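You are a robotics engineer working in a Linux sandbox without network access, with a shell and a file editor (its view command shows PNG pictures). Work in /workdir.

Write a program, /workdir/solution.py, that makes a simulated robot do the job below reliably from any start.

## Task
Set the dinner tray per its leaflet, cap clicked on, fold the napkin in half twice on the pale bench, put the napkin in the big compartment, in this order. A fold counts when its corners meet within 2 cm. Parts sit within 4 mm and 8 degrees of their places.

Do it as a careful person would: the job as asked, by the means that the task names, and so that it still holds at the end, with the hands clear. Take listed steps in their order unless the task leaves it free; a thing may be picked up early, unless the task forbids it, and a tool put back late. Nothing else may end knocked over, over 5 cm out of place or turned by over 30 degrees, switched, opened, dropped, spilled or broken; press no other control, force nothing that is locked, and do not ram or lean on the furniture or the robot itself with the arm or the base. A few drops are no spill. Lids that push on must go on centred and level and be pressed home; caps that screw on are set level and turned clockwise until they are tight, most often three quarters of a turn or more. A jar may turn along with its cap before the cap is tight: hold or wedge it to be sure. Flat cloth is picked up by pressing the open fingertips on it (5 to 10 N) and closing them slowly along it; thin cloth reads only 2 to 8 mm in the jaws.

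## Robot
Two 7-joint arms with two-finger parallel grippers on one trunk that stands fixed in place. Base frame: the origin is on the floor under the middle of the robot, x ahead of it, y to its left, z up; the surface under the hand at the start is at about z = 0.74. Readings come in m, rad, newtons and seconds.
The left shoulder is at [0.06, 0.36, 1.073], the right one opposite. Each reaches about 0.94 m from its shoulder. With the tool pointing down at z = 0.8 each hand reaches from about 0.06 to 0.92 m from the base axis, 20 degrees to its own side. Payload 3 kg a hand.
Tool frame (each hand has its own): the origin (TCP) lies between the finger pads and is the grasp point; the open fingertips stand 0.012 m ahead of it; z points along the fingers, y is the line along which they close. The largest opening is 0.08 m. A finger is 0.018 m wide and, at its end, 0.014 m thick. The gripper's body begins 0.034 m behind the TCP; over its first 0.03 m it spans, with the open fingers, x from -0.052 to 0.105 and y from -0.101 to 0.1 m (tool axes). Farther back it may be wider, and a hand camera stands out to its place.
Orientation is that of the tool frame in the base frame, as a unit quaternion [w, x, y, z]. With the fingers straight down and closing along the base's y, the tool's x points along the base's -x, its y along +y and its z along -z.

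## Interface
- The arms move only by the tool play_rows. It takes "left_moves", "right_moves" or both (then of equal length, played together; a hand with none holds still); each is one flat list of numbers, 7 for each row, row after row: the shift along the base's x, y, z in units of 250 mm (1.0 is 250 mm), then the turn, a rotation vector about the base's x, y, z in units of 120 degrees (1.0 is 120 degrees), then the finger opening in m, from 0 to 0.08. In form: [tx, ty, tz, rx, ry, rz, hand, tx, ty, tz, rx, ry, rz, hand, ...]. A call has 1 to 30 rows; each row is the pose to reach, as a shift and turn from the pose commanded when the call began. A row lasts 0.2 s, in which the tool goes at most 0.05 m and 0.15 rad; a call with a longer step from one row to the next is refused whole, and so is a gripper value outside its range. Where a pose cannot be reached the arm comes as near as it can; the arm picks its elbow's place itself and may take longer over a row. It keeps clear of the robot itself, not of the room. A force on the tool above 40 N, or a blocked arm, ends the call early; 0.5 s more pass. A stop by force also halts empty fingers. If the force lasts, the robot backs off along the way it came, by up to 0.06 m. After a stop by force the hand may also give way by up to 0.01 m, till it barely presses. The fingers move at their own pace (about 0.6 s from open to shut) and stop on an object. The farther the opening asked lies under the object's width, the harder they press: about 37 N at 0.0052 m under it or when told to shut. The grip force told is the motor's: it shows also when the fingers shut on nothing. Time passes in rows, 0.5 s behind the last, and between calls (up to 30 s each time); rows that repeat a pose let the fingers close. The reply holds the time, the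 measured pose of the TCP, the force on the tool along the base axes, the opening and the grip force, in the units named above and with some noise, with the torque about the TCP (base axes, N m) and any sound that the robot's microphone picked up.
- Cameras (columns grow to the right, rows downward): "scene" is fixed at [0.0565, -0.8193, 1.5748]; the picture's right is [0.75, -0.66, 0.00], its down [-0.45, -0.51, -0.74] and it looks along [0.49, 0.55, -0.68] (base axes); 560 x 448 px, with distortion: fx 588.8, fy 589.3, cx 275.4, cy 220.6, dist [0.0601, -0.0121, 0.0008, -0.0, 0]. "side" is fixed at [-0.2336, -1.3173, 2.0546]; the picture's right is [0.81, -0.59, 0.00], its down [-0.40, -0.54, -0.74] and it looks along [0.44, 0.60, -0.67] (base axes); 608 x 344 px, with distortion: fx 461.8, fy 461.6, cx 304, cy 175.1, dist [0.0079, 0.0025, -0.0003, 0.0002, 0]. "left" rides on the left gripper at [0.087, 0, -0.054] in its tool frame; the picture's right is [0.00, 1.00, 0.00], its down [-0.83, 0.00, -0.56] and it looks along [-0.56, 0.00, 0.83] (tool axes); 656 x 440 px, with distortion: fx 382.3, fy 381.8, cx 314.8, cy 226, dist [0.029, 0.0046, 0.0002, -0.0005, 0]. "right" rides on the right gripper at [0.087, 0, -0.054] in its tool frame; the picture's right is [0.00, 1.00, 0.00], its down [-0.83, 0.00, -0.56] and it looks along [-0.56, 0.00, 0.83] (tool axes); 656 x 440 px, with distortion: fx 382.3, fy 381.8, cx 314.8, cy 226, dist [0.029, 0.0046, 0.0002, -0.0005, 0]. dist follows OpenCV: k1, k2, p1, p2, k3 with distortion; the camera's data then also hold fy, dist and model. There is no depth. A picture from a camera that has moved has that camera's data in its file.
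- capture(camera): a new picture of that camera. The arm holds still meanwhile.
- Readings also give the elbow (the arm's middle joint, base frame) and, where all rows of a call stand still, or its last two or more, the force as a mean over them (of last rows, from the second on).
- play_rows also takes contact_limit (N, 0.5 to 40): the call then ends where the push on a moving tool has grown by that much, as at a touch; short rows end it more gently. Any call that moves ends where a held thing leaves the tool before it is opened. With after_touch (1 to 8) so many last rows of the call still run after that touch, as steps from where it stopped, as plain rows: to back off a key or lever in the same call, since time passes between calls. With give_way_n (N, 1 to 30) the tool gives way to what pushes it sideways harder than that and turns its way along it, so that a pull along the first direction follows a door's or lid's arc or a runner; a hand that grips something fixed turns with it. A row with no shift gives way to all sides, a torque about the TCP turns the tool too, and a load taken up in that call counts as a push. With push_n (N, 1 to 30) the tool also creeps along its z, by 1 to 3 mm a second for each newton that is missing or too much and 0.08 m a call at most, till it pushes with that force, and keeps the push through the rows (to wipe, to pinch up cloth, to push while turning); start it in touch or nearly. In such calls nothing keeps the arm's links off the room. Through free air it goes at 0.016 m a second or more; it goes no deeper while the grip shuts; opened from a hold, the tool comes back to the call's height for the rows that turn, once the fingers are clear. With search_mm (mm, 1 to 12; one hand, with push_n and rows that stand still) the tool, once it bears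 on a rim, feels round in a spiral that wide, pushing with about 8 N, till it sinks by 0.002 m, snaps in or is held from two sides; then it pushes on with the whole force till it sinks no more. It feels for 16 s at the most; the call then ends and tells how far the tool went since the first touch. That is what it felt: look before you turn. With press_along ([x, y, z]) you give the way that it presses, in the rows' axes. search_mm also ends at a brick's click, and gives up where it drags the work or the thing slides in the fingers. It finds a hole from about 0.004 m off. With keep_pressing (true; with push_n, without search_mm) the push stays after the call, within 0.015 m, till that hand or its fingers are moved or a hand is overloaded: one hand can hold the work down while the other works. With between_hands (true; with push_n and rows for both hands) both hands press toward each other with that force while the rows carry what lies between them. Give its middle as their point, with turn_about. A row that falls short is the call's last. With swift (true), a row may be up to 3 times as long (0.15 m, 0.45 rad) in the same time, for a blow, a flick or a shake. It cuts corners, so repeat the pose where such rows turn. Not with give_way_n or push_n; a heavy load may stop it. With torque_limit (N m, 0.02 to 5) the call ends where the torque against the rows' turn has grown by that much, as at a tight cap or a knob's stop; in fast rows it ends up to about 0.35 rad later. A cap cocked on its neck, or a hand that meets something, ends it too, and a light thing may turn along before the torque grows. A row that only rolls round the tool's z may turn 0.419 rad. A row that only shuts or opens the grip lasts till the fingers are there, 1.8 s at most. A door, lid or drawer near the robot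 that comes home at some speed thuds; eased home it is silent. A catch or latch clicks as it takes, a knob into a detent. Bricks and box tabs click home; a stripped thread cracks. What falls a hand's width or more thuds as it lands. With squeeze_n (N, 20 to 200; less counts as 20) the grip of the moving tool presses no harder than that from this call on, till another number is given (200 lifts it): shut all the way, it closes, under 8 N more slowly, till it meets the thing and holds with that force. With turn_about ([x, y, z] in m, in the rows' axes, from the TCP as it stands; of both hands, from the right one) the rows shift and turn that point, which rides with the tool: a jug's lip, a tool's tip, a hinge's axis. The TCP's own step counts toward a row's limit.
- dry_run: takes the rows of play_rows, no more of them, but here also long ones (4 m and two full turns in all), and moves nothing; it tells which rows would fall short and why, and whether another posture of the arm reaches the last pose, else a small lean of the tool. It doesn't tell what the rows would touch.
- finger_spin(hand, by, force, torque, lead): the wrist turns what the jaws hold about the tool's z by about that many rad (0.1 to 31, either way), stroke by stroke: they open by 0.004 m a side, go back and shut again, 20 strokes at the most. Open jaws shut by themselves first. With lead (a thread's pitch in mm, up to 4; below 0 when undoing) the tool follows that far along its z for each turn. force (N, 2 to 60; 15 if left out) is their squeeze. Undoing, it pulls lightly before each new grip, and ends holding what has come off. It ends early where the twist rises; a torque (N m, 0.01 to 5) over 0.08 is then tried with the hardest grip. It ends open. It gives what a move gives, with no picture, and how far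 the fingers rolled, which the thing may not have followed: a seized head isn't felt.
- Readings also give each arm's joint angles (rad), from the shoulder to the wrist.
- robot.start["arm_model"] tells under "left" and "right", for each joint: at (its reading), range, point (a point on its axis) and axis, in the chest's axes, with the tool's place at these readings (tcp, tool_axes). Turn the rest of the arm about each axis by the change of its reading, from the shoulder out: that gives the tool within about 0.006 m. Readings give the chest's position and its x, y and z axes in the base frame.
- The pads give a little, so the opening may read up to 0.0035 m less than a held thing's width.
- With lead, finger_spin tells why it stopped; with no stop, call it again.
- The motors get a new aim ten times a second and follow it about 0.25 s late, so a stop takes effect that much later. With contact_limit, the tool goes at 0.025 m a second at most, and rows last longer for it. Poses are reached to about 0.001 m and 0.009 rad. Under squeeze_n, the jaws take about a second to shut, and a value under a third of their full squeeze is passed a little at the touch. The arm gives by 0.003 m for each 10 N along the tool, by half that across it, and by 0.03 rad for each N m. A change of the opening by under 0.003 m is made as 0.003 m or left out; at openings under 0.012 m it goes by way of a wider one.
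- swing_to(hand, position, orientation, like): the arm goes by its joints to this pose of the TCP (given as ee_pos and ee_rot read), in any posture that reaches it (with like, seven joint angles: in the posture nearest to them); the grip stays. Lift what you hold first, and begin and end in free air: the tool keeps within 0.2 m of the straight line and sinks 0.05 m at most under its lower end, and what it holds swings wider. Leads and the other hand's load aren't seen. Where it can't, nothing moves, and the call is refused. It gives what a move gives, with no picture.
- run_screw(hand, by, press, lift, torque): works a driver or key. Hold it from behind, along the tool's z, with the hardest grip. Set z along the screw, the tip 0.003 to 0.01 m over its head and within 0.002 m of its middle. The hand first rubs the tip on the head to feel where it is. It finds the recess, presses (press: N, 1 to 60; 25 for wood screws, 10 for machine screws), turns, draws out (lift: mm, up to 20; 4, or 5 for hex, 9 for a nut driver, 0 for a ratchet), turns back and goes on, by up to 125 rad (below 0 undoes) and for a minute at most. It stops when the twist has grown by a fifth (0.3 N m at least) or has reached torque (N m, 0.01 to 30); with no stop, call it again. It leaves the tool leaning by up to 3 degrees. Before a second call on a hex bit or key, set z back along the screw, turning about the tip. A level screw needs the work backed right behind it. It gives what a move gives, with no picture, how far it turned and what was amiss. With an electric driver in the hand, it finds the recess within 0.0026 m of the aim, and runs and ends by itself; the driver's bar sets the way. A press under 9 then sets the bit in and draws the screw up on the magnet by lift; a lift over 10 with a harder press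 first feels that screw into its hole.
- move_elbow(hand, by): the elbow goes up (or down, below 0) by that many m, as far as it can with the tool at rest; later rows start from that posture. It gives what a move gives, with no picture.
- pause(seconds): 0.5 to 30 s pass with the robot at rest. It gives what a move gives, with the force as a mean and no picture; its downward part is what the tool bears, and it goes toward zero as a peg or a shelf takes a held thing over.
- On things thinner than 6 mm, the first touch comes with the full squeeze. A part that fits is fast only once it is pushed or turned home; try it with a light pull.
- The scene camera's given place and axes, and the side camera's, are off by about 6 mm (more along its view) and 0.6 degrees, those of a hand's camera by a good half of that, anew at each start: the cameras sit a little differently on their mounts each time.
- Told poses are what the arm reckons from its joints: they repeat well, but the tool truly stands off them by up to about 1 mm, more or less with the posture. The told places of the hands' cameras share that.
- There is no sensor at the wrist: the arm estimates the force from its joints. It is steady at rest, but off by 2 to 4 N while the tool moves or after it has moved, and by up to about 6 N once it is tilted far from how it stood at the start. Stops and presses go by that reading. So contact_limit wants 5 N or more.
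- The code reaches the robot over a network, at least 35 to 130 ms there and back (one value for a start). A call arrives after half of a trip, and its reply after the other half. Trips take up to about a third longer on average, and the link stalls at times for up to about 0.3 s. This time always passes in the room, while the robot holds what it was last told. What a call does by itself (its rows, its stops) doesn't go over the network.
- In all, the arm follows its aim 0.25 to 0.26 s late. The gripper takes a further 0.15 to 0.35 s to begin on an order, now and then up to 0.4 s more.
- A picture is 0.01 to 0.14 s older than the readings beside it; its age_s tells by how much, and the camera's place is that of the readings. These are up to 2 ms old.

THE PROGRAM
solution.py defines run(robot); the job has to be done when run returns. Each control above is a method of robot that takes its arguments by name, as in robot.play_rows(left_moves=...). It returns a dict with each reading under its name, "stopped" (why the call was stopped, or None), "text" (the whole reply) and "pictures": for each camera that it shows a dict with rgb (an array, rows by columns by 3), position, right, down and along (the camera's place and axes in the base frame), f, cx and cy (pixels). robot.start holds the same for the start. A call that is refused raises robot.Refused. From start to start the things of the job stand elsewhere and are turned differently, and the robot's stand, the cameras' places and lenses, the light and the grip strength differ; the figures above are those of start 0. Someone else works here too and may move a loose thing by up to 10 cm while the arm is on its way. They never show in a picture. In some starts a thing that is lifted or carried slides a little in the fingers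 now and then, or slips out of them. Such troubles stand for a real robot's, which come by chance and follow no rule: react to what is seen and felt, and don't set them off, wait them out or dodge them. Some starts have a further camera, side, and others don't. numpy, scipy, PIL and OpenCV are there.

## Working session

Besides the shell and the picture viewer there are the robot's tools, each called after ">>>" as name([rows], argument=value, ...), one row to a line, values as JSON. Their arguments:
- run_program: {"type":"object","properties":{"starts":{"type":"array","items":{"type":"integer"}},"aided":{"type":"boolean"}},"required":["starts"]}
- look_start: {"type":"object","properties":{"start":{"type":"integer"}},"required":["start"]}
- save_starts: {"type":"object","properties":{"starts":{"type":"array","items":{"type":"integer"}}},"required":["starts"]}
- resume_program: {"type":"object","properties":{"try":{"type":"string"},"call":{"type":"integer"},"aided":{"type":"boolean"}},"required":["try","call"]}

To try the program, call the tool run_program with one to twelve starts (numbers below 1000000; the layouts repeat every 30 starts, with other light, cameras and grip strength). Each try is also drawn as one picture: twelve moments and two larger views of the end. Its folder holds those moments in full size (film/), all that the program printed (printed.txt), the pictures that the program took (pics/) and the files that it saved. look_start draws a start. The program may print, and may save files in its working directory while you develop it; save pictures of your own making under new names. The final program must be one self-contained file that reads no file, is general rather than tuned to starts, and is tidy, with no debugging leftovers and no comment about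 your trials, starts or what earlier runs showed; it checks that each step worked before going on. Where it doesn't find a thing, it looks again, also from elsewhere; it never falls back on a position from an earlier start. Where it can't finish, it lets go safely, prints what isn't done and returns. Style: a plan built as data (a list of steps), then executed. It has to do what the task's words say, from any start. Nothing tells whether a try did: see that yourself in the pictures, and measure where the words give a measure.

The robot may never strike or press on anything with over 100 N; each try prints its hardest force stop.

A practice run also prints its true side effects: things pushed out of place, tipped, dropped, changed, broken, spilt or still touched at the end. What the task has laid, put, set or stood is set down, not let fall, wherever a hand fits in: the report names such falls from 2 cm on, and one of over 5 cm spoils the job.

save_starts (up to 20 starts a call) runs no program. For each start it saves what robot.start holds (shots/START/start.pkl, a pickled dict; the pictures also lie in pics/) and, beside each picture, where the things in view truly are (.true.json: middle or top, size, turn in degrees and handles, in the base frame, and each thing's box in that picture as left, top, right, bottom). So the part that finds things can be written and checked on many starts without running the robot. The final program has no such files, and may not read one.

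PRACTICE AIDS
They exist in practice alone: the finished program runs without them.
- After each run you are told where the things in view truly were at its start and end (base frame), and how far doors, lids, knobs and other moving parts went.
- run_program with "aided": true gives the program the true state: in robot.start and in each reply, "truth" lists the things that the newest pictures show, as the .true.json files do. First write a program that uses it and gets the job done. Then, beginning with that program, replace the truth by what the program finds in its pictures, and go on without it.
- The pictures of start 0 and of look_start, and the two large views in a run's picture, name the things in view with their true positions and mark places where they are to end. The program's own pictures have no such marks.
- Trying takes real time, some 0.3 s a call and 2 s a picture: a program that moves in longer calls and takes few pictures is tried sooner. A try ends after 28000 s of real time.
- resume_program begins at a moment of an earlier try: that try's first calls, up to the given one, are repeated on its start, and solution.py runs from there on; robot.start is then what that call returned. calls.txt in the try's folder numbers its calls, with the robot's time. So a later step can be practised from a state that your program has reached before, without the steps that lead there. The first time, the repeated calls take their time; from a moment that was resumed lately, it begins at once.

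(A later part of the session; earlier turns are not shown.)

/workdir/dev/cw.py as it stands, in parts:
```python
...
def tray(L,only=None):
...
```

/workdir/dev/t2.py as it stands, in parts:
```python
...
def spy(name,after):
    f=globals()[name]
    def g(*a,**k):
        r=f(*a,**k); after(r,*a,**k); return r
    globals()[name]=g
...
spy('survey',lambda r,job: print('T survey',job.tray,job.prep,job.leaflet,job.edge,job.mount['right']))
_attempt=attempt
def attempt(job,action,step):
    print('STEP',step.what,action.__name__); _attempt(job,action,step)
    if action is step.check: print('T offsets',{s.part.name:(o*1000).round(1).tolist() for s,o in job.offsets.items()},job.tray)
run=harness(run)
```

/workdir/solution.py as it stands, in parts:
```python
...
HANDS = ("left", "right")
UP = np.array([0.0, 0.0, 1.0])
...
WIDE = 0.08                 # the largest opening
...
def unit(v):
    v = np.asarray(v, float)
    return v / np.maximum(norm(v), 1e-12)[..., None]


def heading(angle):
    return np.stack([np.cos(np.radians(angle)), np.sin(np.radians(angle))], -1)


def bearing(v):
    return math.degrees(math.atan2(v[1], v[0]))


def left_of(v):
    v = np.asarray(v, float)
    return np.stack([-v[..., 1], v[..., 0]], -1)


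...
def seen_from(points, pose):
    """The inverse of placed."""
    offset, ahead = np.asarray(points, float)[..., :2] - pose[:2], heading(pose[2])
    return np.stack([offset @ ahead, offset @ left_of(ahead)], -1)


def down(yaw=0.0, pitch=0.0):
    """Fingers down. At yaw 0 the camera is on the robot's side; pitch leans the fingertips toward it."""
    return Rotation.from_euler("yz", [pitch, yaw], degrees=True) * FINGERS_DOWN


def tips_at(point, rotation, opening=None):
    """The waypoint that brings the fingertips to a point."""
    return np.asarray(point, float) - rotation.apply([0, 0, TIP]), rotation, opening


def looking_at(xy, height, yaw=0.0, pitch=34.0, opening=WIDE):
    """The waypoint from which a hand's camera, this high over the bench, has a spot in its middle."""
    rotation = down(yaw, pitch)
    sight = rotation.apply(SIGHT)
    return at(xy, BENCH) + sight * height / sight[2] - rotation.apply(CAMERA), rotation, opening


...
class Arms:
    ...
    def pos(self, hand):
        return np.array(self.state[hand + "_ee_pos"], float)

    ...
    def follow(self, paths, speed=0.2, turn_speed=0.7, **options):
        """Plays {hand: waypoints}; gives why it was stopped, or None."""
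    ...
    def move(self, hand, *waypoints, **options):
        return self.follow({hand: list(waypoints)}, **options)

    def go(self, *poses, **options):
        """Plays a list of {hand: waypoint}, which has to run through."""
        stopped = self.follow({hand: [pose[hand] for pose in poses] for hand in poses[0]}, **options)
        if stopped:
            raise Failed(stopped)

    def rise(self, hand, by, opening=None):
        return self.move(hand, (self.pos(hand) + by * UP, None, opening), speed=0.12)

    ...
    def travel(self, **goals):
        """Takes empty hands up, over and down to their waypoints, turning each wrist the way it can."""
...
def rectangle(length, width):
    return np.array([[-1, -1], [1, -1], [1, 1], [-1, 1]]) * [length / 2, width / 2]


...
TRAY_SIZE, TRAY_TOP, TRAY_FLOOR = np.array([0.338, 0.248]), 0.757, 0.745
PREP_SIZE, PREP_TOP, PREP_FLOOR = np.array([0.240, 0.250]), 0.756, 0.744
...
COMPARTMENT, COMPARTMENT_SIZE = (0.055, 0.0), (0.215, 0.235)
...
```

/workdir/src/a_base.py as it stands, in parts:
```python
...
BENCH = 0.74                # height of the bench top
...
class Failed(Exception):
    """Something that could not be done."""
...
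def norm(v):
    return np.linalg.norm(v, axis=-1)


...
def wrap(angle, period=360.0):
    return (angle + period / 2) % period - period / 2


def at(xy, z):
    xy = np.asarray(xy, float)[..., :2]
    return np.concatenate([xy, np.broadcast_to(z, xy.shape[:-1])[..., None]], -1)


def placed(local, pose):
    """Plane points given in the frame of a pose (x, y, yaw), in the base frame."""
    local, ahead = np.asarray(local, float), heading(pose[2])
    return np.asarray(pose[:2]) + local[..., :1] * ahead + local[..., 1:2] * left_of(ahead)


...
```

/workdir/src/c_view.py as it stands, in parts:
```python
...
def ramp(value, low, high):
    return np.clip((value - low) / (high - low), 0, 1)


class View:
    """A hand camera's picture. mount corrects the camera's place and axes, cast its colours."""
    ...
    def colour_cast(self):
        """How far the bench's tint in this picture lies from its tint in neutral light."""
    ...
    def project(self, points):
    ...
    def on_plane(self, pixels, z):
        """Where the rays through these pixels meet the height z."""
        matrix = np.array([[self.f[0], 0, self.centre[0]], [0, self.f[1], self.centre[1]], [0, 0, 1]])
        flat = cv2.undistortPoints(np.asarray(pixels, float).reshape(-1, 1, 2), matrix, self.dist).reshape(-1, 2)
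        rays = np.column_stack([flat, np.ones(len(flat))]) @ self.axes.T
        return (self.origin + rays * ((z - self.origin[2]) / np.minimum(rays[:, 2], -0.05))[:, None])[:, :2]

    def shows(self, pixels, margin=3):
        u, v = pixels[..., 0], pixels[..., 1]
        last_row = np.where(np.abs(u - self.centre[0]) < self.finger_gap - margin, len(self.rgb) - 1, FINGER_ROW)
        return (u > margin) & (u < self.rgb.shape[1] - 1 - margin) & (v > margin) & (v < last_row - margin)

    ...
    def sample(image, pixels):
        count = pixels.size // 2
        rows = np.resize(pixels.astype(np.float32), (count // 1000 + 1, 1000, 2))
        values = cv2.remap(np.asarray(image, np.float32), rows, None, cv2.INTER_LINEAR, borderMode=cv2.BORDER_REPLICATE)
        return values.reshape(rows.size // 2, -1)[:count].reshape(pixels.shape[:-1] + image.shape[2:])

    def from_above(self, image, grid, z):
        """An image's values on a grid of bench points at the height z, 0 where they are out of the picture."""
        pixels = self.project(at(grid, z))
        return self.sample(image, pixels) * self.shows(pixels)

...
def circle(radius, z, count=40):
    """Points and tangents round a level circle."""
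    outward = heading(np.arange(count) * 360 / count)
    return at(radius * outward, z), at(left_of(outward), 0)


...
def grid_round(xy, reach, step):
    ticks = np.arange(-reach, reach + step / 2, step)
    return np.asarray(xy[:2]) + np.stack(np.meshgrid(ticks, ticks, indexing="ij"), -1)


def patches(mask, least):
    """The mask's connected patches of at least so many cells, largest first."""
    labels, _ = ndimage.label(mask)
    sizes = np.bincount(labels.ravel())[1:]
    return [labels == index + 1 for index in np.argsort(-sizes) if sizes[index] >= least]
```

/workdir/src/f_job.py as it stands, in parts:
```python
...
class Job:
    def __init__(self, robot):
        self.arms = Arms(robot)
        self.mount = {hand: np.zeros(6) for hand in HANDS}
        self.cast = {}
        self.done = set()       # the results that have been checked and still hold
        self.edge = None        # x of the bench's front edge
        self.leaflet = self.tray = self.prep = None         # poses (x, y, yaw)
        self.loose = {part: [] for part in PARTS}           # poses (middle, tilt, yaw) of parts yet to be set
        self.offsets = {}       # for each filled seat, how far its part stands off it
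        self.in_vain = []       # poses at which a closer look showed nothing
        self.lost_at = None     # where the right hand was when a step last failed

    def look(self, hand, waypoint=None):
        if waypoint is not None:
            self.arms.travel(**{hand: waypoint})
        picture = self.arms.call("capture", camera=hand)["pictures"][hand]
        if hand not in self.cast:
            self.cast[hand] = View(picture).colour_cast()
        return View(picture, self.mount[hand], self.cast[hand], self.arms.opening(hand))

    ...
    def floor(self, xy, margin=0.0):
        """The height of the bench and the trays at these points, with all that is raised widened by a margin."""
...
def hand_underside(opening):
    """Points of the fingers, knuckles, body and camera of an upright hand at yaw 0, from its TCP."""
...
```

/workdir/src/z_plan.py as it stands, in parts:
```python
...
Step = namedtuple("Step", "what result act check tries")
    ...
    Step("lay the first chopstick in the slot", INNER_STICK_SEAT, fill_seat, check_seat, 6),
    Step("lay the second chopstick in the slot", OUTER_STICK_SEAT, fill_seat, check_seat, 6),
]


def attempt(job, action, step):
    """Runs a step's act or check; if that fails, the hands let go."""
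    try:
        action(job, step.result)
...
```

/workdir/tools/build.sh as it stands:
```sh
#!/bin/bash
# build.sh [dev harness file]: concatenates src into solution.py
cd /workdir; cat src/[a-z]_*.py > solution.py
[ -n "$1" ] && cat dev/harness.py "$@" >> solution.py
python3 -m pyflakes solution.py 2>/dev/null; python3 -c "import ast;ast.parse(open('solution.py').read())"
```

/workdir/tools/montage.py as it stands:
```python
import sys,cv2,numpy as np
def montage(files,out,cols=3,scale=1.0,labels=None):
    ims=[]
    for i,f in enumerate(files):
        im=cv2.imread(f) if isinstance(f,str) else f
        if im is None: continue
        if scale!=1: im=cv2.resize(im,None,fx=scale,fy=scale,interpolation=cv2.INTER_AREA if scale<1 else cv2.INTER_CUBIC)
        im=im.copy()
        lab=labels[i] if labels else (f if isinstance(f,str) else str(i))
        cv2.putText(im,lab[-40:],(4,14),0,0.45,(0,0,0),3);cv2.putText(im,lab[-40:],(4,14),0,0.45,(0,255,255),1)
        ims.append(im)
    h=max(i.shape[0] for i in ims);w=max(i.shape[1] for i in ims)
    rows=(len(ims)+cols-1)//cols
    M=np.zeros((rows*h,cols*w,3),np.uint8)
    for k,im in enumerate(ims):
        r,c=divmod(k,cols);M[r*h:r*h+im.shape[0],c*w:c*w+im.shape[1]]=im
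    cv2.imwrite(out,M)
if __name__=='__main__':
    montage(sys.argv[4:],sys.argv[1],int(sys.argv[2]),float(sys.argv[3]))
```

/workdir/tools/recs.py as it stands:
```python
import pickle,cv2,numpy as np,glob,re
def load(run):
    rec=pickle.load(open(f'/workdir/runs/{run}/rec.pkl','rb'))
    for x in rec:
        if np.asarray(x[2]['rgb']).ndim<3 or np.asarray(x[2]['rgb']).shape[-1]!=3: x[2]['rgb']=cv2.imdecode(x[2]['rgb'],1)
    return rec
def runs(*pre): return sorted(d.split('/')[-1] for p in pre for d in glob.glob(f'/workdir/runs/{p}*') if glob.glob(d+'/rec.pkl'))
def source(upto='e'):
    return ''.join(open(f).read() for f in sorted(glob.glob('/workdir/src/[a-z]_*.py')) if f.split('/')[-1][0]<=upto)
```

```bash
cd /workdir && cat > /tmp/lay.py <<'E'
import json,glob,numpy as np,math
for s in range(30):
    T={}
    for f in glob.glob(f'/workdir/shots/{s}/**/*.true.json',recursive=True):
        d=json.load(open(f)); d=d if isinstance(d,list) else d.get('things')
        for t in d: T[t['name']]=t
    t=T.get('dinner tray leaflet'); p=T.get('grey prep tray'); dx=.05*(s==20)
    o=f'{s:2d} '
    if t:
        a=math.radians(t['yaw']); u=np.array([math.cos(a),math.sin(a)]); n=np.array([-u[1],u[0]]); n*=np.sign(n[0]); c=np.array(t['centre'][:2])-0.0965*n
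        fx=lambda y:c[0]+(y+dx-c[1])*u[0]/u[1]-dx
        e=sorted([c+.21*u,c-.21*u],key=lambda v:v[1])
        o+=f'foot@-.12 {fx(-.12):.3f} @-.26 {fx(-.26):.3f} y {e[0][1]-dx:.2f}..{e[1][1]-dx:.2f} '
    if p: o+=f"prep {p['centre'][0]-dx:.3f} {p['centre'][1]-dx:.3f} {p['yaw']+90:.0f}"
    print(o,end=' | ' if s%2==0 else '\n')
E
python3 /tmp/lay.py
```

```text
 0  |  1 foot@-.12 0.788 @-.26 0.783 y -0.58..-0.16 prep 0.444 0.099 -2
 2 foot@-.12 0.667 @-.26 0.687 y -0.36..0.05 prep 0.445 0.102 -5 |  3 foot@-.12 0.741 @-.26 0.729 y -0.46..-0.04 prep 0.437 0.113 0
 4 foot@-.12 0.773 @-.26 0.755 y -0.50..-0.09 prep 0.450 0.089 -2 |  5 foot@-.12 0.801 @-.26 0.763 y -0.46..-0.05 prep 0.447 0.089 -1
 6  |  7 foot@-.12 0.735 @-.26 0.750 y -0.47..-0.05 prep 0.454 0.089 -1
 8 foot@-.12 0.776 @-.26 0.751 y -0.41..0.01 prep 0.450 0.107 -1 |  9 foot@-.12 0.760 @-.26 0.775 y -0.46..-0.04 
10 prep 0.451 0.107 -5 | 11 prep 0.463 0.118 0
12 foot@-.12 0.651 @-.26 0.654 y -0.34..0.08 prep 0.441 0.097 -3 | 13 foot@-.12 0.767 @-.26 0.737 y -0.38..0.03 prep 0.448 0.109 -5
14 foot@-.12 0.736 @-.26 0.728 y -0.56..-0.14 prep 0.456 0.093 -1 | 15 foot@-.12 0.727 @-.26 0.734 y -0.42..-0.00 prep 0.445 0.096 -2
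16  | 17 foot@-.12 0.676 @-.26 0.669 y -0.37..0.04 prep 0.435 0.087 0
18 foot@-.12 0.711 @-.26 0.713 y -0.50..-0.08 prep 0.445 0.089 -6 | 19 
20 prep 0.453 0.092 4 | 21 foot@-.12 0.715 @-.26 0.717 y -0.49..-0.07 prep 0.450 0.100 -6
22 foot@-.12 0.756 @-.26 0.775 y -0.54..-0.12 prep 0.438 0.105 0 | 23 foot@-.12 0.794 @-.26 0.764 y -0.41..0.01 prep 0.443 0.102 2
24 foot@-.12 0.749 @-.26 0.766 y -0.48..-0.06  | 25 foot@-.12 0.768 @-.26 0.740 y -0.39..0.02 prep 0.458 0.100 0
26 foot@-.12 0.753 @-.26 0.740 y -0.57..-0.15  | 27 foot@-.12 0.771 @-.26 0.778 y -0.45..-0.04 prep 0.433 0.106 1
28 foot@-.12 0.720 @-.26 0.725 y -0.53..-0.11  | 29 prep 0.446 0.115 1
```

```bash
cd /workdir && cat > src/h_cloth.py <<'E'
# ---------------------------------------------------------------- seeing the napkin

NAPKIN = 0.32               # the length of its side
CLOTH = BENCH + 0.004       # the height at which its edges lie
DIAGONALS = np.array([[-1, 1], [-1, -1], [1, -1], [1, 1]]) / math.sqrt(2)
NEAR_LEFT, NEAR_RIGHT, FAR_RIGHT, FAR_LEFT = range(4)


def yellow(view):
    return ramp(-view.blue, 0.4, 0.8) * ramp(view.red, 0.05, 0.15)


class Cloth:
    """The napkin in one picture: the points that it covers, a mm apart, and its four outermost corners."""

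    def __init__(self, view, z=CLOTH, within=None):
        grid = grid_round(view.on_plane(view.centre, BENCH)[0], 0.33, 0.001)
        mask = np.uint8((view.from_above(yellow(view), grid, z) > 0.5) & (within is None or within(grid)))
        mask = cv2.morphologyEx(mask, cv2.MORPH_CLOSE, cv2.getStructuringElement(cv2.MORPH_ELLIPSE, (17, 17)))
        found = patches(ndimage.binary_opening(ndimage.binary_fill_holes(mask), iterations=2), 2500)
        if not found:
            raise Failed("the napkin is not in the picture")
        self.points = grid[found[0]]
        self.whole = view.shows(view.project(at(self.points, z)), 5).all()
        self.area = len(self.points) * 0.001 ** 2
        self.yaw = wrap(cv2.minAreaRect(self.points.astype(np.float32))[2], 90)
        self.corners = np.array([self.outermost(placed(way, (0, 0, self.yaw))) for way in DIAGONALS])
        self.middle = self.corners.mean(0)

    def outermost(self, way):
        reach = self.points @ way
        tip = self.points[reach > reach.max() - 0.002].mean(0)
        return tip + 0.004 * np.asarray(way)

    def side(self, first, second):
        return norm(self.corners[first] - self.corners[second])


E
cat > /tmp/cv.py <<'E'
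import sys,pickle; sys.path.insert(0,'/workdir/tools')
from recs import *
from montage import montage
exec(source('h'))
np.set_printoptions(precision=0,suppress=True,linewidth=200)
ims=[];labs=[]
for r in runs('058','059','060','061','066','067','068'):
    rec=load(r); cast={}
    for x in rec:
        if x[0] in('heap','laid','fold1') : cast.setdefault(x[1],View(x[2]).colour_cast())
    for i,x in enumerate(rec):
        if not re.fullmatch(sys.argv[1],x[0]): continue
        v=View(x[2],np.zeros(6),cast[x[1]],x[4][x[1]+'_opening']); t=[t for t in x[3] if t['name']=='napkin'][0]; C=np.array(t['own_corners'])[:,:2]
        c=Cloth(v,CLOTH+.005*(x[0]=='end'))
        if x[0] in ('heap','drawn'): e=[(c.outermost(DIAGONALS[1])-C[1])*1000,(c.outermost(DIAGONALS[0])-C[0])*1000]
        else: e=(c.corners-C)*1000
        print(r[1:3]+r[9:],x[0],c.whole,f'{c.area/NAPKIN**2:.2f}',t['lies_open'],*e if x[0] in('heap','drawn','laid','s1') else [np.array([c.side(k,(k+1)%4) for k in range(4)])*1000,(c.corners[0]-C).ravel()*1000])
        g=grid_round(c.middle,.19,.001); im=np.clip(v.sample(v.rgb,v.project(at(g,CLOTH)))[::-1,::-1,::-1]*1.1,0,255).astype(np.uint8).copy()
        m=np.zeros(im.shape[:2],np.uint8); px=lambda p:np.rint((g[-1,-1]-p)*1000).astype(int)[...,::-1]
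        q=px(c.points).clip(0,380); m[q[:,1],q[:,0]]=1; cv2.drawContours(im,cv2.findContours(cv2.morphologyEx(m,cv2.MORPH_CLOSE,np.ones((3,3))),0,1)[0],-1,(255,0,0),1)
        for p in px(C): cv2.circle(im,tuple(p.tolist()),2,(255,0,255),-1)
        ims.append(im); labs.append(r[1:3]+r[9:]+x[0])
montage(ims[::int(sys.argv[2])][:8],'/workdir/view/out.png',4,.8,labs[::int(sys.argv[2])])
E
python3 /tmp/cv.py "heap|drawn|laid|s1" 4
```

```text
580 heap True 0.20 0.25 [-1. 10.] [-19.   1.]
580 drawn True 0.36 0.42 [-7. 11.] [-10.  -6.]
580 laid False 0.88 0.96 [ 5. -2.] [-2.  8.] [ 1. 24.] [-1. -4.]
581 heap True 0.22 0.25 [-3. 11.] [-22.   5.]
581 drawn True 0.43 0.47 [-9.  8.] [-11.   0.]
581 laid False 0.86 0.92 [-0. -0.] [-5.  6.] [ 1. 19.] [2. 0.]
5810 heap True 0.22 0.25 [-8. 11.] [-28.   7.]
5812 heap True 0.20 0.25 [-8.  6.] [-26.  -3.]
5812 drawn True 0.42 0.48 [-20.   2.] [-13. -11.]
5812 laid False 0.83 0.9 [-15.  -2.] [-10.  -2.] [2. 9.] [-0. -3.]
582 heap True 0.22 0.25 [-9.  7.] [-28.   1.]
582 drawn True 0.40 0.45 [-15.   6.] [-18.  -5.]
582 laid True 0.69 0.78 [-2. -4.] [-7.  9.] [15. 20.] [-3. -5.]
5820 heap True 0.20 0.25 [-1.  6.] [-20.  -5.]
583 heap True 0.21 0.25 [-3. 17.] [-22.   8.]
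583 drawn True 0.43 0.49 [-9. 15.] [-9.  1.]
583 laid False 0.86 0.93 [-2.  1.] [-5.  6.] [-13.  10.] [-1.  2.]
587 heap True 0.21 0.25 [-2. 12.] [-21.   3.]
587 drawn True 0.39 0.45 [-5. 11.] [-12.  -3.]
587 laid False 0.84 0.9 [ 3. -0.] [-3.  8.] [-1. 11.] [ 4. -1.]
588 heap True 0.21 0.25 [-1. 10.] [-20.   2.]
588 drawn True 0.40 0.46 [-4. 10.] [-10.  -5.]
588 laid False 0.88 0.94 [-3.  1.] [-6. 10.] [-12.  12.] [-8.  2.]
597 laid False 0.84 0.9 [ 2. -1.] [-3.  7.] [ 0. 11.] [ 4. -2.]
597 s1 False 1.09 0.99 [-22. 180.] [ -29. -136.] [-4.  7.] [ 3. -1.]
603 laid False 0.86 0.93 [-2.  1.] [-5.  6.] [-14.  10.] [-1.  2.]
603 s1 False 1.09 1.0 [-27. 180.] [ -46. -139.] [-7. 11.] [-3.  1.]
611 laid False 0.85 0.92 [-0. -0.] [-4.  6.] [ 1. 19.] [ 2. -0.]
611 s1 False 1.11 1.0 [-27. 180.] [ -50. -140.] [-11.   8.] [-3. -0.]
```

View /workdir/view/out.png

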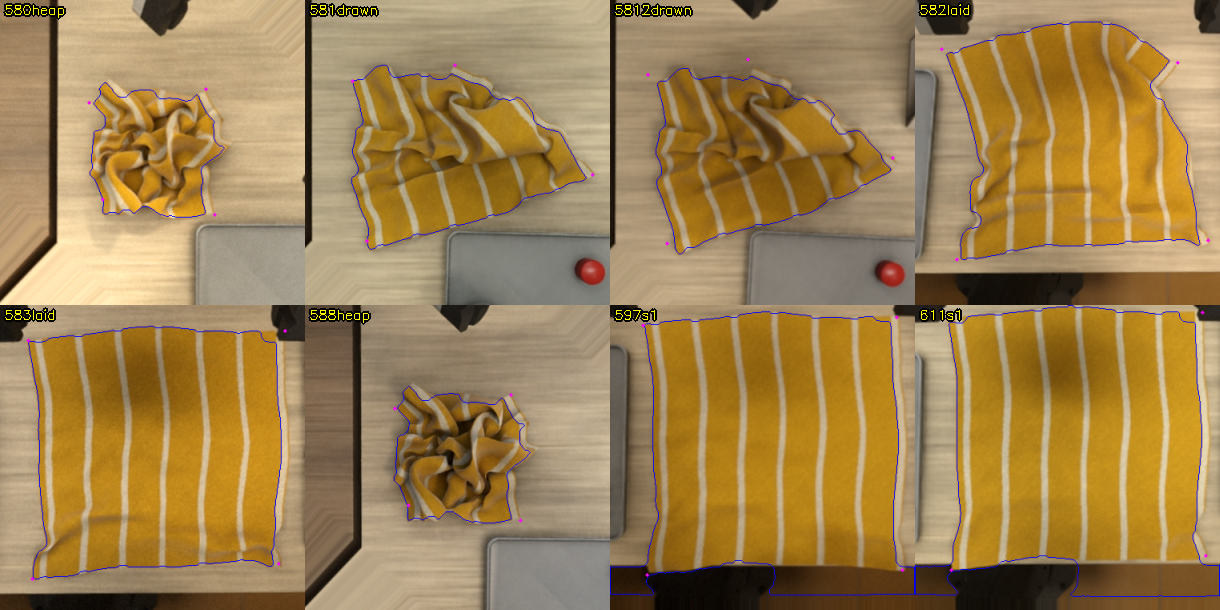

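```bash
cd /workdir && cat > /tmp/cp.py <<'E'
import sys,pickle; sys.path.insert(0,'/workdir/tools')
from recs import *
exec(source('h'))
np.set_printoptions(precision=0,suppress=True,linewidth=220)
for r in runs('058'):
    for x in load(r):
        if x[0]!='laid' or r[-1]=='2': continue
        v=View(x[2],np.zeros(6),View(x[2]).colour_cast(),.08); C=np.array([t for t in x[3] if t['name']=='napkin'][0]['own_corners'])[:,:2]
        g=np.stack(np.meshgrid(np.arange(.45,.55,.001),C[2,1]+np.arange(-.04,.04,.001),indexing='ij'),-1)
        B,R,L=(v.from_above(m,g,CLOTH) for m in (v.blue,v.red,v.light))
        k=np.argmax(B<-.7,1); ix=k[:,None]+np.arange(-14,3); f=lambda M:M[np.arange(len(k))[:,None],ix]
        print(r[9:],'blue',(-f(B).mean(0)*100).astype(int),'sd',int(f(B)[:,:3].std()*100),'light',(f(L).mean(0)*100).astype(int)[::2],'in',B[:,60:70].mean().round(2),R[:,60:70].mean().round(2))
E
python3 /tmp/cp.py
```

```text
0 blue [ 24  28  36  46  49  40  28  21  19  18  19  22  32  54  88 119 136] sd 5 light [ -4  -6  -8   6  10  10   6 -12 -18] in -1.44 0.3
1 blue [ 25  30  37  41  39  31  24  20  19  19  20  25  36  57  87 116 134] sd 5 light [ -1  -5  -2   9  11  11   4 -12 -18] in -1.45 0.31
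3 blue [ 26  29  36  44  45  38  29  23  21  20  21  25  34  54  86 117 136] sd 5 light [  1  -1  -2  11  16  16  10  -9 -15] in -1.47 0.33
7 blue [ 24  28  34  37  35  28  21  17  16  16  17  22  34  54  84 115 135] sd 5 light [  3   0   2  13  16  15   7  -7 -12] in -1.48 0.28
8 blue [ 24  28  35  44  45  37  27  22  19  19  20  24  34  55  86 116 134] sd 5 light [  3   0   0  13  17  17  12  -6 -12] in -1.43 0.31
```

```bash
cd /workdir && python3 - <<'E'
p='src/h_cloth.py'; s=open(p).read()
a=s.index('def yellow'); b=s.index('        if not found')
s=s[:a]+'''def disc(size):
    return cv2.getStructuringElement(cv2.MORPH_ELLIPSE, (size, size))


class Cloth:
    """The napkin in one picture: the points that it covers, a mm apart, and its four outermost corners."""

    def __init__(self, view, within, z=CLOTH):
        grid = grid_round(view.on_plane(view.centre, BENCH)[0], 0.33, 0.001)
        yellow = view.from_above(-view.blue * (view.red > 0.05) * (view.red < 0.6), grid, z)
        body = cv2.morphologyEx(np.uint8((yellow > 0.7) & within(grid)), cv2.MORPH_OPEN, disc(3))
        line = cv2.morphologyEx(view.from_above(-view.blue, grid, z), cv2.MORPH_TOPHAT, disc(7)) > 0.07
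        hem = line & (yellow > 0.3) & within(grid) & (cv2.dilate(body, disc(25)) > 0)     # beyond a white stripe
        mask = ndimage.binary_fill_holes(cv2.morphologyEx(body | hem, cv2.MORPH_CLOSE, disc(17)))
        found = patches(cv2.morphologyEx(np.uint8(mask), cv2.MORPH_OPEN, disc(5)), 2500)
'''+s[b:]
open(p,'w').write(s)
s=open('/tmp/cv.py').read()
s=s.replace("Cloth(v,CLOTH+.005*(x[0]=='end'))","Cloth(v,lambda g:g[...,0]>.308,CLOTH+.005*(x[0]=='end'))")
open('/tmp/cv.py','w').write(s)
E
python3 /tmp/cv.py "heap|drawn|laid" 3 | cut -c1-70 | paste - -; cp view/out.png /tmp/a.png; python3 /tmp/cv.py "fold1|fold2|end" 3 | grep -E "^(6|580|5812)"; python3 -c "
import cv2,numpy as np
a=cv2.imread('/tmp/a.png');b=cv2.imread('/workdir/view/out.png');cv2.imwrite('/workdir/view/out.png',np.vstack([a[:305],b]))"
```

```text
580 heap True 0.22 0.25 [ 2. -2.] [-21.   1.]	580 drawn True 0.37 0.42 [-2.  0.] [-10.  -6.]
580 laid False 0.90 0.96 [ 4. -2.] [ 2. -4.] [-18.  -5.] [-1. -4.]	581 heap True 0.23 0.25 [ 1. -1.] [-23.   6.]
581 drawn True 0.44 0.47 [-1. -2.] [-13.   0.]	581 laid False 0.89 0.92 [-1. -0.] [-5. -6.] [-13.  -4.] [2. 1.]
5810 heap True 0.24 0.25 [-5. -1.] [-29.   7.]	5812 heap True 0.22 0.25 [-5. -4.] [-27.  -3.]
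5812 drawn True 0.43 0.48 [-20.   3.] [-14. -11.]	5812 laid False 0.86 0.9 [-15.  -2.] [ -8. -11.] [ 2. -3.] [ 0. -3.]
582 heap True 0.23 0.25 [-6. -4.] [-30.   2.]	582 drawn True 0.41 0.45 [-9. -2.] [-20.  -5.]
582 laid True 0.70 0.78 [-2. -4.] [-4. -3.] [ 9. 13.] [-4. -5.]	5820 heap True 0.22 0.25 [ 2. -6.] [-21.  -4.]
583 heap True 0.23 0.25 [0. 5.] [-23.   8.]	583 drawn True 0.44 0.49 [-3.  6.] [-9.  0.]
583 laid False 0.89 0.93 [-4.  1.] [-5. -6.] [-13.  -2.] [-0.  2.]	587 heap True 0.22 0.25 [ 1. -0.] [-22.   3.]
587 drawn True 0.40 0.45 [-1.  1.] [-12.  -3.]	587 laid False 0.87 0.9 [ 2. -1.] [ 1. -4.] [-4. -5.] [ 4. -1.]
588 heap True 0.23 0.25 [ 2. -1.] [-21.   2.]	588 drawn True 0.42 0.46 [ 1. -1.] [-12.  -4.]
588 laid False 0.91 0.94 [-4.  2.] [-3. -1.] [-11.  -1.] [-7.  4.]	597 laid False 0.87 0.9 [ 1. -1.] [ 1. -5.] [-4. -6.] [ 4. -2.]
603 laid False 0.89 0.93 [-3.  1.] [-5. -5.] [-14.  -2.] [-1.  2.]	611 laid False 0.88 0.92 [-1. -0.] [-4. -5.] [-13.  -3.] [2. 1.]
580 fold1 True 0.48 0.52 [160. 328. 161. 318.] [   3.   -2.   -5.    8. -319.   11. -314.   -0.]
580 fold2 True 0.25 0.27 [163. 167. 160. 154.] [-146.   -1. -160.   30. -150.   15. -152.    8.]
580 end False 0.26 0.36 [232. 102. 182. 116.] [-103. -106.  -86.  -86. -130.  112. -129.  128.]
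5812 fold1 True 0.36 0.45 [148. 269. 158. 249.] [  24.   -2.  -27.   52. -259.   24. -248.  -15.]
5812 fold2 False 0.25 0.27 [162. 160. 171. 148.] [-150.   -1. -160.   47. -154.   24. -159.   19.]
5812 end True 0.27 0.28 [169. 159. 172. 145.] [-143.   -4. -152.   45. -150.   19. -152.   22.]
603 fold1 True 0.49 0.52 [164. 334. 161. 320.] [  -0.   -0.  -23.    9. -322.    5. -317.   -1.]
611 fold1 True 0.48 0.51 [161. 333. 159. 320.] [  -1.   -0.  -19.   12. -321.    8. -317.   -1.]
668 fold1 True 0.48 0.51 [163. 326. 158. 324.] [  -3.    2.  -10.   12. -327.    7. -322.    2.]
668 fold2 True 0.26 0.27 [166. 169. 168. 169.] [ -9.   5. -14.  14. -11.   9.  -7.   6.]
668 end True 0.24 0.26 [164. 162. 160. 164.] [-10.   1. -14.   3. -10.   8.  -6.   5.]
670 fold1 True 0.48 0.52 [160. 329. 161. 318.] [   2.   -3.   -6.    7. -320.   10. -315.   -1.]
670 fold2 True 0.26 0.28 [158. 171. 162. 166.] [ 2.  8. -2. 19. -4.  7.  0.  1.]
670 end True 0.24 0.26 [160. 164. 156. 165.] [-0.  9. -3. 14. -2. 11.  2.  9.]
687 fold1 True 0.47 0.51 [162. 319. 156. 324.] [   2.   -0.   -6.    8. -323.    7. -316.   -0.]
687 fold2 True 0.27 0.28 [159. 175. 166. 171.] [ -6.  10. -11.  18.  -7.   7.  -2.   3.]
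687 end True 0.26 0.26 [161. 166. 160. 172.] [ -4.   8. -10.  12.  -9.   6.  -1.   4.]
```

View /workdir/view/out.png

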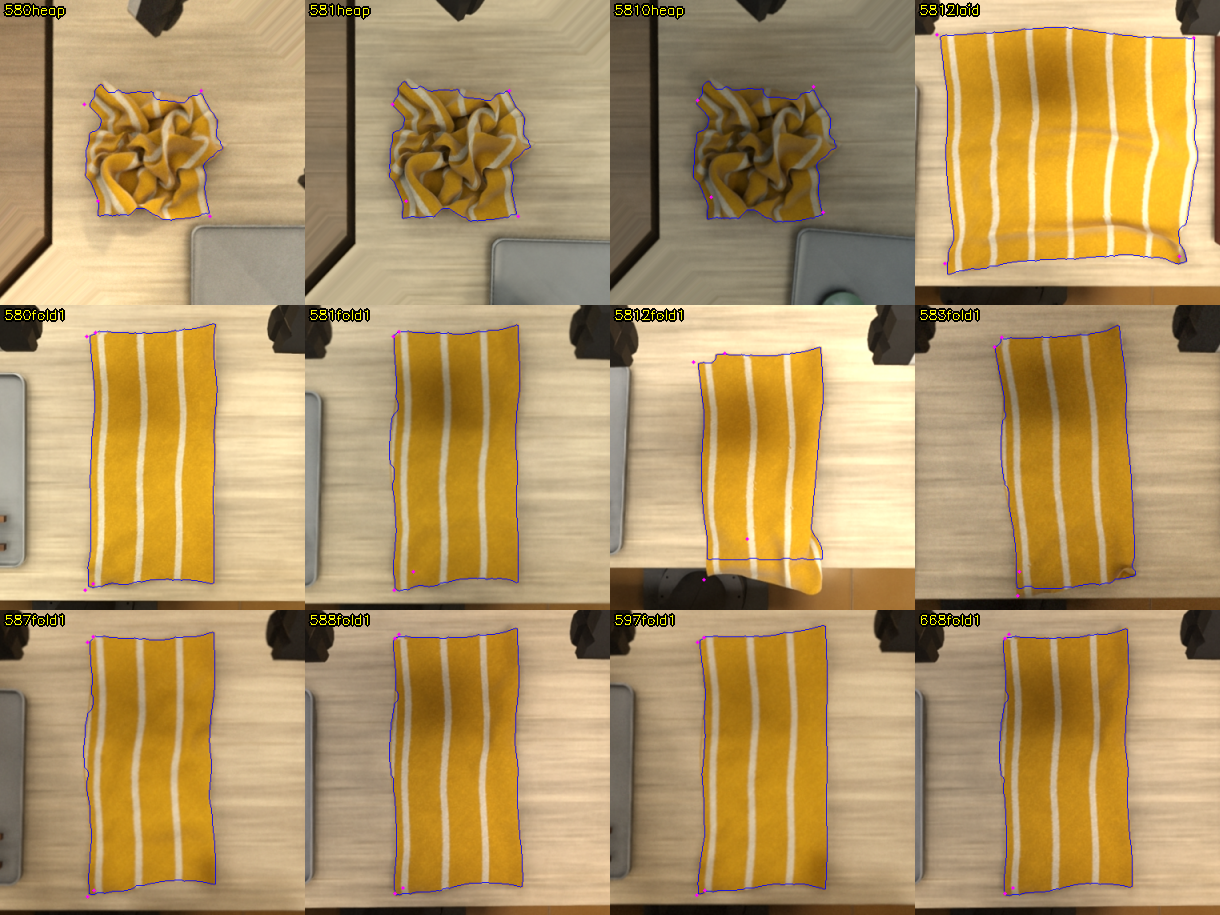

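```bash
cd /workdir && cat >> src/h_cloth.py <<'E'
def on_bench(job):
    return lambda points: points[..., 0] > job.edge + 0.002


def see_napkin(job, hand, height, z=CLOTH):
    """Looks straight down on the napkin where it was last seen or laid; if it isn't there, all over the bench."""
    spots = [] if job.napkin is None else [job.napkin]
    for spot in spots + [placed(offset, job.prep) for offset in ((0.18, 0.12), (0.05, -0.3), (0.2, -0.1), (0.0, 0.1))]:
        for _ in range(2):
            waypoint = looking_at(spot + (0.08 * height, 0), height, *((-45, 25) if hand == "left" else (0, 34)))
            try:
                cloth = Cloth(job.look(hand, waypoint), on_bench(job), z)
            except Failed:
                break
            job.napkin = spot = cloth.middle
            if cloth.whole:
                return cloth
            height = max(height, 0.43)
    raise Failed("the napkin is nowhere to be seen")


E
cat > src/i_fold.py <<'E'
# ---------------------------------------------------------------- handling the napkin

SPREAD, SMOOTH, FOLDED_ONCE, FOLDED_TWICE, STOWED = "spread", "smooth", "folded once", "folded twice", "stowed"
INSET = 0.02                # how far from both its edges a corner is pinched
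HOLD_SPAN = 0.256           # between the hands that hold two such corners
ASIDE = {"left": (np.array([0.45, 0.30, 1.05]), down(0), WIDE), "right": (np.array([0.52, -0.52, 1.08]), down(0), WIDE)}


def abreast(middle, span, yaws, angle=90.0, pitches=(0, 0), opening=None):
    """Waypoints for both hands' fingertips, the left one at this bearing from the right one; the yaws hold for 90."""
    half = at(heading(angle), 0) * span / 2
    return {hand: tips_at(np.add(middle, sign * half), down(angle - 90 + yaw, pitch), opening)
            for hand, sign, yaw, pitch in zip(HANDS, (1, -1), yaws, pitches)}


def line_of_hands(arms):
    """The middle between both hands' fingertips, their span, and the left one's bearing from the right one."""
    left, right = (arms.tips(hand)[:2] for hand in HANDS)
    return (left + right) / 2, norm(left - right), bearing(left - right) % 360


def leaflet_foot(job, *ys):
    return min(job.leaflet[0] - (y - job.leaflet[1]) * math.tan(math.radians(job.leaflet[2])) for y in ys)


def free_bench(job):
    """The least and the greatest y between the two trays."""
    return placed(rectangle(*TRAY_SIZE), job.tray)[:, 1].max(), placed(rectangle(*PREP_SIZE), job.prep)[:, 1].min()


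def has_cloth(arms, hand):
    return 0.0012 < arms.opening(hand) < 0.013


def keep_hold(arms, *hands):
    if not all(has_cloth(arms, hand) for hand in hands):
        raise Failed("the napkin has slipped")


def pinch(arms, grips, opening, push=12, step=0.004, tilts=(0, 0)):
    """Presses the open fingers on the cloth and shuts them. grips: {hand: (spot, rotation, outward)}.

    Given an outward way, the inner finger stays and the outer one, tilted down on the bench, scoops up the edge."""
    def poses(hands, gap, z):
        tilt, waypoints = np.interp(gap, (0.012, opening), tilts[::-1]), {}
        for hand in hands:
            spot, rotation, outward = grips[hand]
            tipping = Rotation.from_rotvec(at(left_of(outward), 0) * tilt, degrees=True)
            waypoints[hand] = tips_at(at(spot - np.multiply(outward, opening - max(gap, 0.003)) / 2, z),
                                      tipping * rotation, gap)
        return waypoints

    empty, low = list(grips), BENCH + 0.0062
    for _ in range(2):
        arms.go(poses(empty, opening, BENCH + 0.05), poses(empty, opening, BENCH + 0.025), squeeze_n=200)
        arms.go(poses(empty, opening, low), speed=0.06)
        gaps = np.r_[[opening] * 6, np.arange(opening - step, 0.0119, -step), 0.006, 0, 0, 0]
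        rows = [poses(empty, gap, low) for gap in gaps]
        arms.follow({hand: [row[hand] for row in rows] for hand in empty}, push_n=push, press_along=[0, 0, -1])
        arms.follow({hand: [(None, None, 0.0), (arms.pos(hand) + 0.008 * UP,)] for hand in empty}, speed=0.06)
        empty = [hand for hand in empty if not has_cloth(arms, hand)]
        if not empty:
            return
    raise Failed("the fingers did not get hold of the napkin")


def corner_grip(job, corner, inward, yaw):
    """A pinch across a corner, turned from the yaw liked as little as keeps the fingers off the trays."""
    tips = hand_underside(0.04)
    spot = corner + INSET * math.sqrt(2) * heading(inward)
    for turn in (0, -10, 10, -20, 20, -30, 30):
        if job.floor(placed(tips[tips[:, 2] < 0], (*spot, yaw + turn)), 0.002).max() == BENCH:
            break
    return spot, down(yaw + turn), np.zeros(2)


def take_edge(job, heap):
    """Draws out the corner that sticks out of the heap, till the next one shows, and takes both."""
    arms = job.arms
    arms.travel(left=ASIDE["left"][:1] + (down(-45), WIDE))
    grip = corner_grip(job, heap.outermost(DIAGONALS[NEAR_RIGHT]), 45, 25)
    arms.travel(right=tips_at(at(grip[0], BENCH + 0.09), grip[1], 0.04))
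    pinch(arms, {"right": grip}, 0.04)
    goal = (grip[0][0] + 0.005, heap.points[:, 1].max() - 0.285)
    arms.go({"right": tips_at(at(grip[0], BENCH + 0.035), grip[1])},
            {"right": tips_at(at(goal, BENCH + 0.03), down(0))}, speed=0.12)
    keep_hold(arms, "right")
    drawn = Cloth(job.look("left", looking_at(heap.corners[NEAR_LEFT], 0.30, -45, 25)), on_bench(job))
    corner = drawn.outermost(DIAGONALS[NEAR_LEFT])
    inward = bearing(goal - INSET * np.ones(2) - corner) + 45
    grip = corner_grip(job, corner, inward, inward)
    arms.travel(left=tips_at(at(grip[0], BENCH + 0.09), grip[1], 0.04))
    pinch(arms, {"left": grip}, 0.04)


def spread(job, _):
    """Lifts the napkin by two corners and lays it out toward the robot, between the trays."""
    arms = job.arms
    take_edge(job, see_napkin(job, "left", 0.32))
    middle, span, angle = line_of_hands(arms)
    y = free_bench(job)[0] + 0.193
    far = min(job.edge + 0.34, leaflet_foot(job, y - 0.16, y + 0.16) - 0.025)

    def held(ahead, z, yaw=20, opening=None):
        return abreast((job.edge + ahead, y, z), HOLD_SPAN, (-45, yaw), opening=opening)

    arms.go({hand: (at(arms.pos(hand), BENCH + 0.065),) for hand in HANDS},
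            abreast(at(middle, 0.91), HOLD_SPAN, (-45, 10), angle),
            abreast(at(middle - (0.04, 0.06), 1.07), HOLD_SPAN, (-45, 20), (angle + 90) / 2),
            abreast((job.edge + 0.2, y + 0.16, 1.07), HOLD_SPAN, (-45, 20)), held(0.2, 1.07),
            held(far - job.edge, 1.06), speed=0.15)
    keep_hold(arms, *HANDS)
    job.napkin = np.array([job.edge + 0.17, y])
    arms.go(held(far - job.edge, 1.02), held(0.205, 0.90), held(0.135, 0.825, -15), held(0.085, 0.80, -15),
            held(0.073, 0.765, -15), held(0.06, 0.747, -15), speed=0.1)
    arms.go(*[held(0.06 - gap / 5, 0.747, -15, gap) for gap in (0.014, 0.022, 0.03, 0.04, 0.04)],
            held(0.054, 0.775, -15), held(0.074, 0.81, -15), held(0.115, 0.88, -15), speed=0.1)


def overlook(job, height, z=CLOTH):
    """Has the right camera look at the napkin, with the left hand out of the way."""
    if job.arms.pos("left")[1] < ASIDE["left"][0][1] - 0.15:
        job.arms.travel(left=ASIDE["left"])
    job.cloth = see_napkin(job, "right", height, z)
    return job.cloth


def check_spread(job, result):
    cloth = overlook(job, 0.42)
    if cloth.area > 0.78 * NAPKIN ** 2:
        job.done.add(result)


def smooth(job, _):
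    """Strokes the near corners outward with the shut left fingertips, which pulls out the pleats."""
    arms, cloth = job.arms, job.cloth
    arms.travel(right=ASIDE["right"])
    for near, far, yaw, aside in ((NEAR_LEFT, FAR_LEFT, 0, 0.010), (NEAR_RIGHT, FAR_RIGHT, -90, -0.018)):
        start = cloth.corners[near] - 0.017 * placed(DIAGONALS[near], (0, 0, cloth.yaw))
        end = start + (-np.clip(NAPKIN - 0.004 - cloth.side(near, far), 0.010, 0.035), aside)
        arms.travel(left=tips_at(at(start, BENCH + 0.015), down(yaw), 0.0))
        arms.move("left", *[tips_at(at(spot, BENCH - 0.0005), down(yaw)) for spot in (start, start, end, end)],
                  speed=0.04)
        arms.rise("left", 0.06)


def check_smooth(job, result):
    cloth = overlook(job, 0.42)
    if cloth.area > 0.9 * NAPKIN ** 2:
        job.done.add(result)


def fold_once(job, _):
    """Pinches up the middle line, lifts till both halves hang, and lays them down along it toward the dinner tray."""
    arms, corners, opening = job.arms, job.cloth.corners, 0.045
    near, far = corners[[NEAR_LEFT, NEAR_RIGHT]].mean(0), corners[[FAR_LEFT, FAR_RIGHT]].mean(0)
    ahead = unit(far - near)
    near, far = near + 0.018 * ahead + 0.0075 * left_of(ahead), far - 0.014 * ahead + 0.0075 * left_of(ahead)
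    middle, span, angle = (near + far) / 2, norm(far - near), bearing(ahead) + 180
    arms.travel(left=tips_at(at(near + (0.07, 0.25), 0.92), down(0), opening),
                right=tips_at(at(far - (0.02, 0.08), 0.92), down(0), opening))
    arms.go(abreast(at(middle, 0.82), span, (-90, -90), angle))
    pinch(arms, {hand: (spot, down(angle - 180), np.zeros(2)) for hand, spot in zip(HANDS, (near, far))},
          opening, 14, 0.008)
    x, y, drop = job.edge + 0.172, free_bench(job)[1] - 0.03, (NAPKIN - opening) / 2
    taut = min(span + 0.006, 0.292)
    back = np.clip(x + 0.222 - leaflet_foot(job, y - 0.04, y - 0.18), 0, 0.048)     # room for the second fold

    def held(along, z, back=0.0, gap=None):
        return abreast((x - back, y - along, z), taut, (-90, -90), 180, opening=gap)

    arms.go(abreast(at(middle, 0.80), span, (-90, -90), angle),
            abreast(at(middle + (0, 0.04), 0.915), taut, (-90, -90), angle), held(0, BENCH + drop + 0.03), speed=0.1)
    keep_hold(arms, *HANDS)
    job.napkin = np.array([x - back, y - 0.11])
    arms.go(held(0.005, BENCH + drop + 0.005), held(drop + 0.015, 0.765), held(drop + 0.024, 0.753),
            held(drop + 0.03, 0.75, back), speed=0.08)
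    arms.go(held(drop + 0.03, 0.75, back, 0.025), held(drop + 0.052, 0.755, back), held(drop + 0.052, 0.85, back / 2),
            speed=0.08)


def check_fold_once(job, result):
    cloth = overlook(job, 0.38)
    if cloth.side(FAR_LEFT, FAR_RIGHT) < 0.175:
        job.done.add(result)


def left_sees(job, way, within):
    """The napkin's outermost point this way, as the left camera shows it from where it is."""
    return Cloth(job.look("left"), lambda points: on_bench(job)(points) & within(points)).outermost(way)


def fold_twice(job, _):
    """Scoops up the strip's far end with both hands and lays it back on the near end."""
    arms, corners, bite = job.arms, job.cloth.corners, 0.042
    outward = unit(corners[[FAR_LEFT, FAR_RIGHT]].mean(0) - corners[[NEAR_LEFT, NEAR_RIGHT]].mean(0))
    across, angle, opening = left_of(outward), bearing(outward) + 90, bite + 0.012
    spots = [corners[corner] + shift * across + (opening / 2 - bite) * outward
             for corner, shift in ((FAR_LEFT, -0.017), (FAR_RIGHT, 0.016))]
    middle, span, yaws, leans = np.mean(spots, 0), norm(spots[0] - spots[1]), (-90, 90), (-14, -14)
    arms.travel(**abreast(at(middle - (0.03, 0), 0.92), 0.3, yaws, angle, (0, -15), opening))
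    arms.go(abreast(at(middle, 0.835), span + 0.01, yaws, angle, leans))
    error = left_sees(job, placed(DIAGONALS[FAR_LEFT], (0, 0, angle - 90)), lambda points: True) - corners[FAR_LEFT]
    pinch(arms, {"left": (spots[0], down(angle - 180), outward), "right": (spots[1], down(angle, -15), outward)},
          opening, tilts=(1.3, 3.0))
    middle, span, angle = line_of_hands(arms)
    beside = corners[FAR_LEFT][1] - middle[1]

    def held(xy, z, gap=None):
        return abreast(at(xy, z), span, yaws, 90, leans, gap)

    top = np.array([min(middle[0] + 0.066, leaflet_foot(job, middle[1] - 0.1, middle[1] + 0.1) - 0.015), middle[1]])
    arms.go(abreast(at(middle, 0.77), span, yaws, angle, (0, -15)), held(middle, 0.82), held(top, 0.895),
            held(top - (0.072, 0), 0.875), held(top - (0.122, 0), 0.835), speed=0.08)
    keep_hold(arms, *HANDS)
    free = left_sees(job, DIAGONALS[NEAR_LEFT], lambda points: points[..., 0] < top[0] - 0.15) - error
    if norm(free - top - (-0.207, beside)) > 0.04:
        raise Failed("the napkin's free end does not lie straight")
    end, job.napkin = free - (0, beside), free + (0.08, -0.08)

    def over(ahead, z, gap=None):
        return held(end + (ahead, 0), z, gap)

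    arms.go(over(0.053, 0.795), over(0.038, 0.775), speed=0.06)
    arms.go(*[over(0.038, 0.775, 0.05)] * 4)
    arms.go(over(0.058, 0.795), over(0.062, 0.795, 0.0), over(0.062, 0.775), over(0.062, 0.751), over(0.014, 0.751),
            over(0.014, 0.745), over(0.014, 0.745), speed=0.06)
    arms.go(over(0.014, 0.83, 0.05), speed=0.1)


def check_fold_twice(job, result):
    cloth = overlook(job, 0.28)
    if max(cloth.side(k, (k + 1) % 4) for k in range(4)) < 0.185:
        job.done.add(result)


def stow(job, _):
    """Scoops up the folded napkin by its closed corner and draws it over the rim into the compartment."""
    arms, corners, bite = job.arms, job.cloth.corners, 0.055
    along, opening = unit(corners[FAR_RIGHT] - corners[NEAR_RIGHT]), bite + 0.012
    outward, yaw = -left_of(along), bearing(along)
    spot = corners[FAR_RIGHT] - 0.033 * along + (opening / 2 - bite - 0.002) * outward
    arms.travel(right=tips_at(at(spot, 0.84), down(yaw), opening))
    pinch(arms, {"right": (spot, down(yaw), outward)}, opening, tilts=(1.0, 2.5))
    tips, job.napkin = arms.tips("right")[:2], placed(COMPARTMENT, job.tray)

    def held(local, z, turn, gap=None):
        return {"right": tips_at(at(placed(local, job.tray), z), down(job.tray[2] + turn), gap)}

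    end = np.add(COMPARTMENT, (0.072, -0.09)) + seen_from(tips, (*corners[FAR_RIGHT], yaw))
    arms.go({"right": tips_at(at(tips, 0.785), down(yaw))}, speed=0.05)
    arms.go(held((0.054, 0.185), 0.785, -20), held((0.049, 0.045), 0.785, -40), held(end + (-0.055, 0.035), 0.785, -30),
            held(end, 0.775, 0), held(end, 0.765, 0), speed=0.08)
    keep_hold(arms, "right")
    arms.go(*[held(end - (0, gap / 2), 0.765, 0, gap) for gap in np.r_[np.arange(0.014, opening, 0.008), opening]],
            held(end - (0, opening / 2), 0.815, 0), speed=0.06)


def check_stowed(job, result):
    cloth = overlook(job, 0.30, CLOTH + 0.007)
    if np.all(np.abs(seen_from(cloth.points, job.tray) - COMPARTMENT) < np.divide(COMPARTMENT_SIZE, 2) + 0.004):
        job.done.add(result)


E
python3 - <<'E'
p='/workdir/src/f_job.py'; s=open(p).read()
s=s.replace('''when a step last failed
''','''when a step last failed
        self.napkin = None      # where the napkin was last seen or laid
        self.cloth = None       # how it lay at the last check
''')
open(p,'w').write(s)
p='/workdir/src/z_plan.py'; s=open(p).read()
s=s.replace('''OUTER_STICK_SEAT, fill_seat, check_seat, 6),
''','''OUTER_STICK_SEAT, fill_seat, check_seat, 6),
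    Step("spread the napkin on the bench", SPREAD, spread, check_spread, 1),
    Step("smooth the napkin", SMOOTH, smooth, check_smooth, 2),
    Step("fold the napkin in half", FOLDED_ONCE, fold_once, check_fold_once, 1),
    Step("fold it in half again", FOLDED_TWICE, fold_twice, check_fold_twice, 1),
    Step("put the napkin in the big compartment", STOWED, stow, check_stowed, 1),
''')
open(p,'w').write(s)
p='/workdir/dev/t2.py'; s=open(p).read()
s=s.replace("_attempt=attempt",'''def nap():
    t=[t for t in SPY[0].truth or [] if t['name']=='napkin']
    return (np.array(t[0]['own_corners']),t[0]) if t else (None,None)
def nap_line():
    C,t=nap()
    if C is None: return 'no truth'
    d=lambda i,j: round(1000*norm(C[i]-C[j]))
    return f"{(C*1000).round().astype(int).tolist()} open {t['lies_open']} d01 {d(0,1)} d23 {d(2,3)} d03 {d(0,3)} d12 {d(1,2)} d02 {d(0,2)} d13 {d(1,3)}".replace(', ',',')
_ci=Cloth.__init__
def _cloth(self,*a,**k):
    _ci(self,*a,**k)
    print('C',sys._getframe(2).f_code.co_name,self.whole,f'{self.area/NAPKIN**2:.3f}',(self.corners*1000).round().astype(int).tolist(),[round(1000*self.side(k,(k+1)%4)) for k in range(4)]); print('N',nap_line())
Cloth.__init__=_cloth
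spy('pinch',lambda r,arms,grips,*a,**k: print('P',[(h,arms.opening(h),arms.state[h+'_grasp_force']) for h in grips]))
spy('left_sees',lambda r,*a: print('C left sees',r))
_attempt=attempt''')
s=s.replace("if action is step.check: print('T offsets'","if action is check_seat: print('T offsets'")
s=s.replace("print('STEP',step.what,action.__name__)","print('STEP',step.what,action.__name__,'call',SPY[0].n)")
open(p,'w').write(s)
E
cat > tools/cl.sh <<'E'
#!/bin/bash
for r in "$@"; do echo "== $r"; sed -n '/^STEP \(spread\|smooth\|fold\|put the nap\)/,$p' /workdir/runs/$r/log.txt | grep -E "^(STEP|C |N |P |[a-z].*: |The job|Not done|Traceback|  File|[A-Za-z]*Error)|stopped|REFUSED" | grep -v "^STEP.*check_" | sed 's/stops so far.*//; s/ rt=[0-9.]*//; s/, /,/g' | cut -c1-${W:-190}; done
E
chmod +x tools/cl.sh; tools/build.sh dev/t2.py && echo 'preset(7)' >> solution.py; tail -3 runs/079_start94/calls.txt; tail -1 runs/079_start72/calls.txt
```

```text
152 364.2 s capture
153 365.8 s play_rows
154 365.8 s capture
155 355.7 s capture
```

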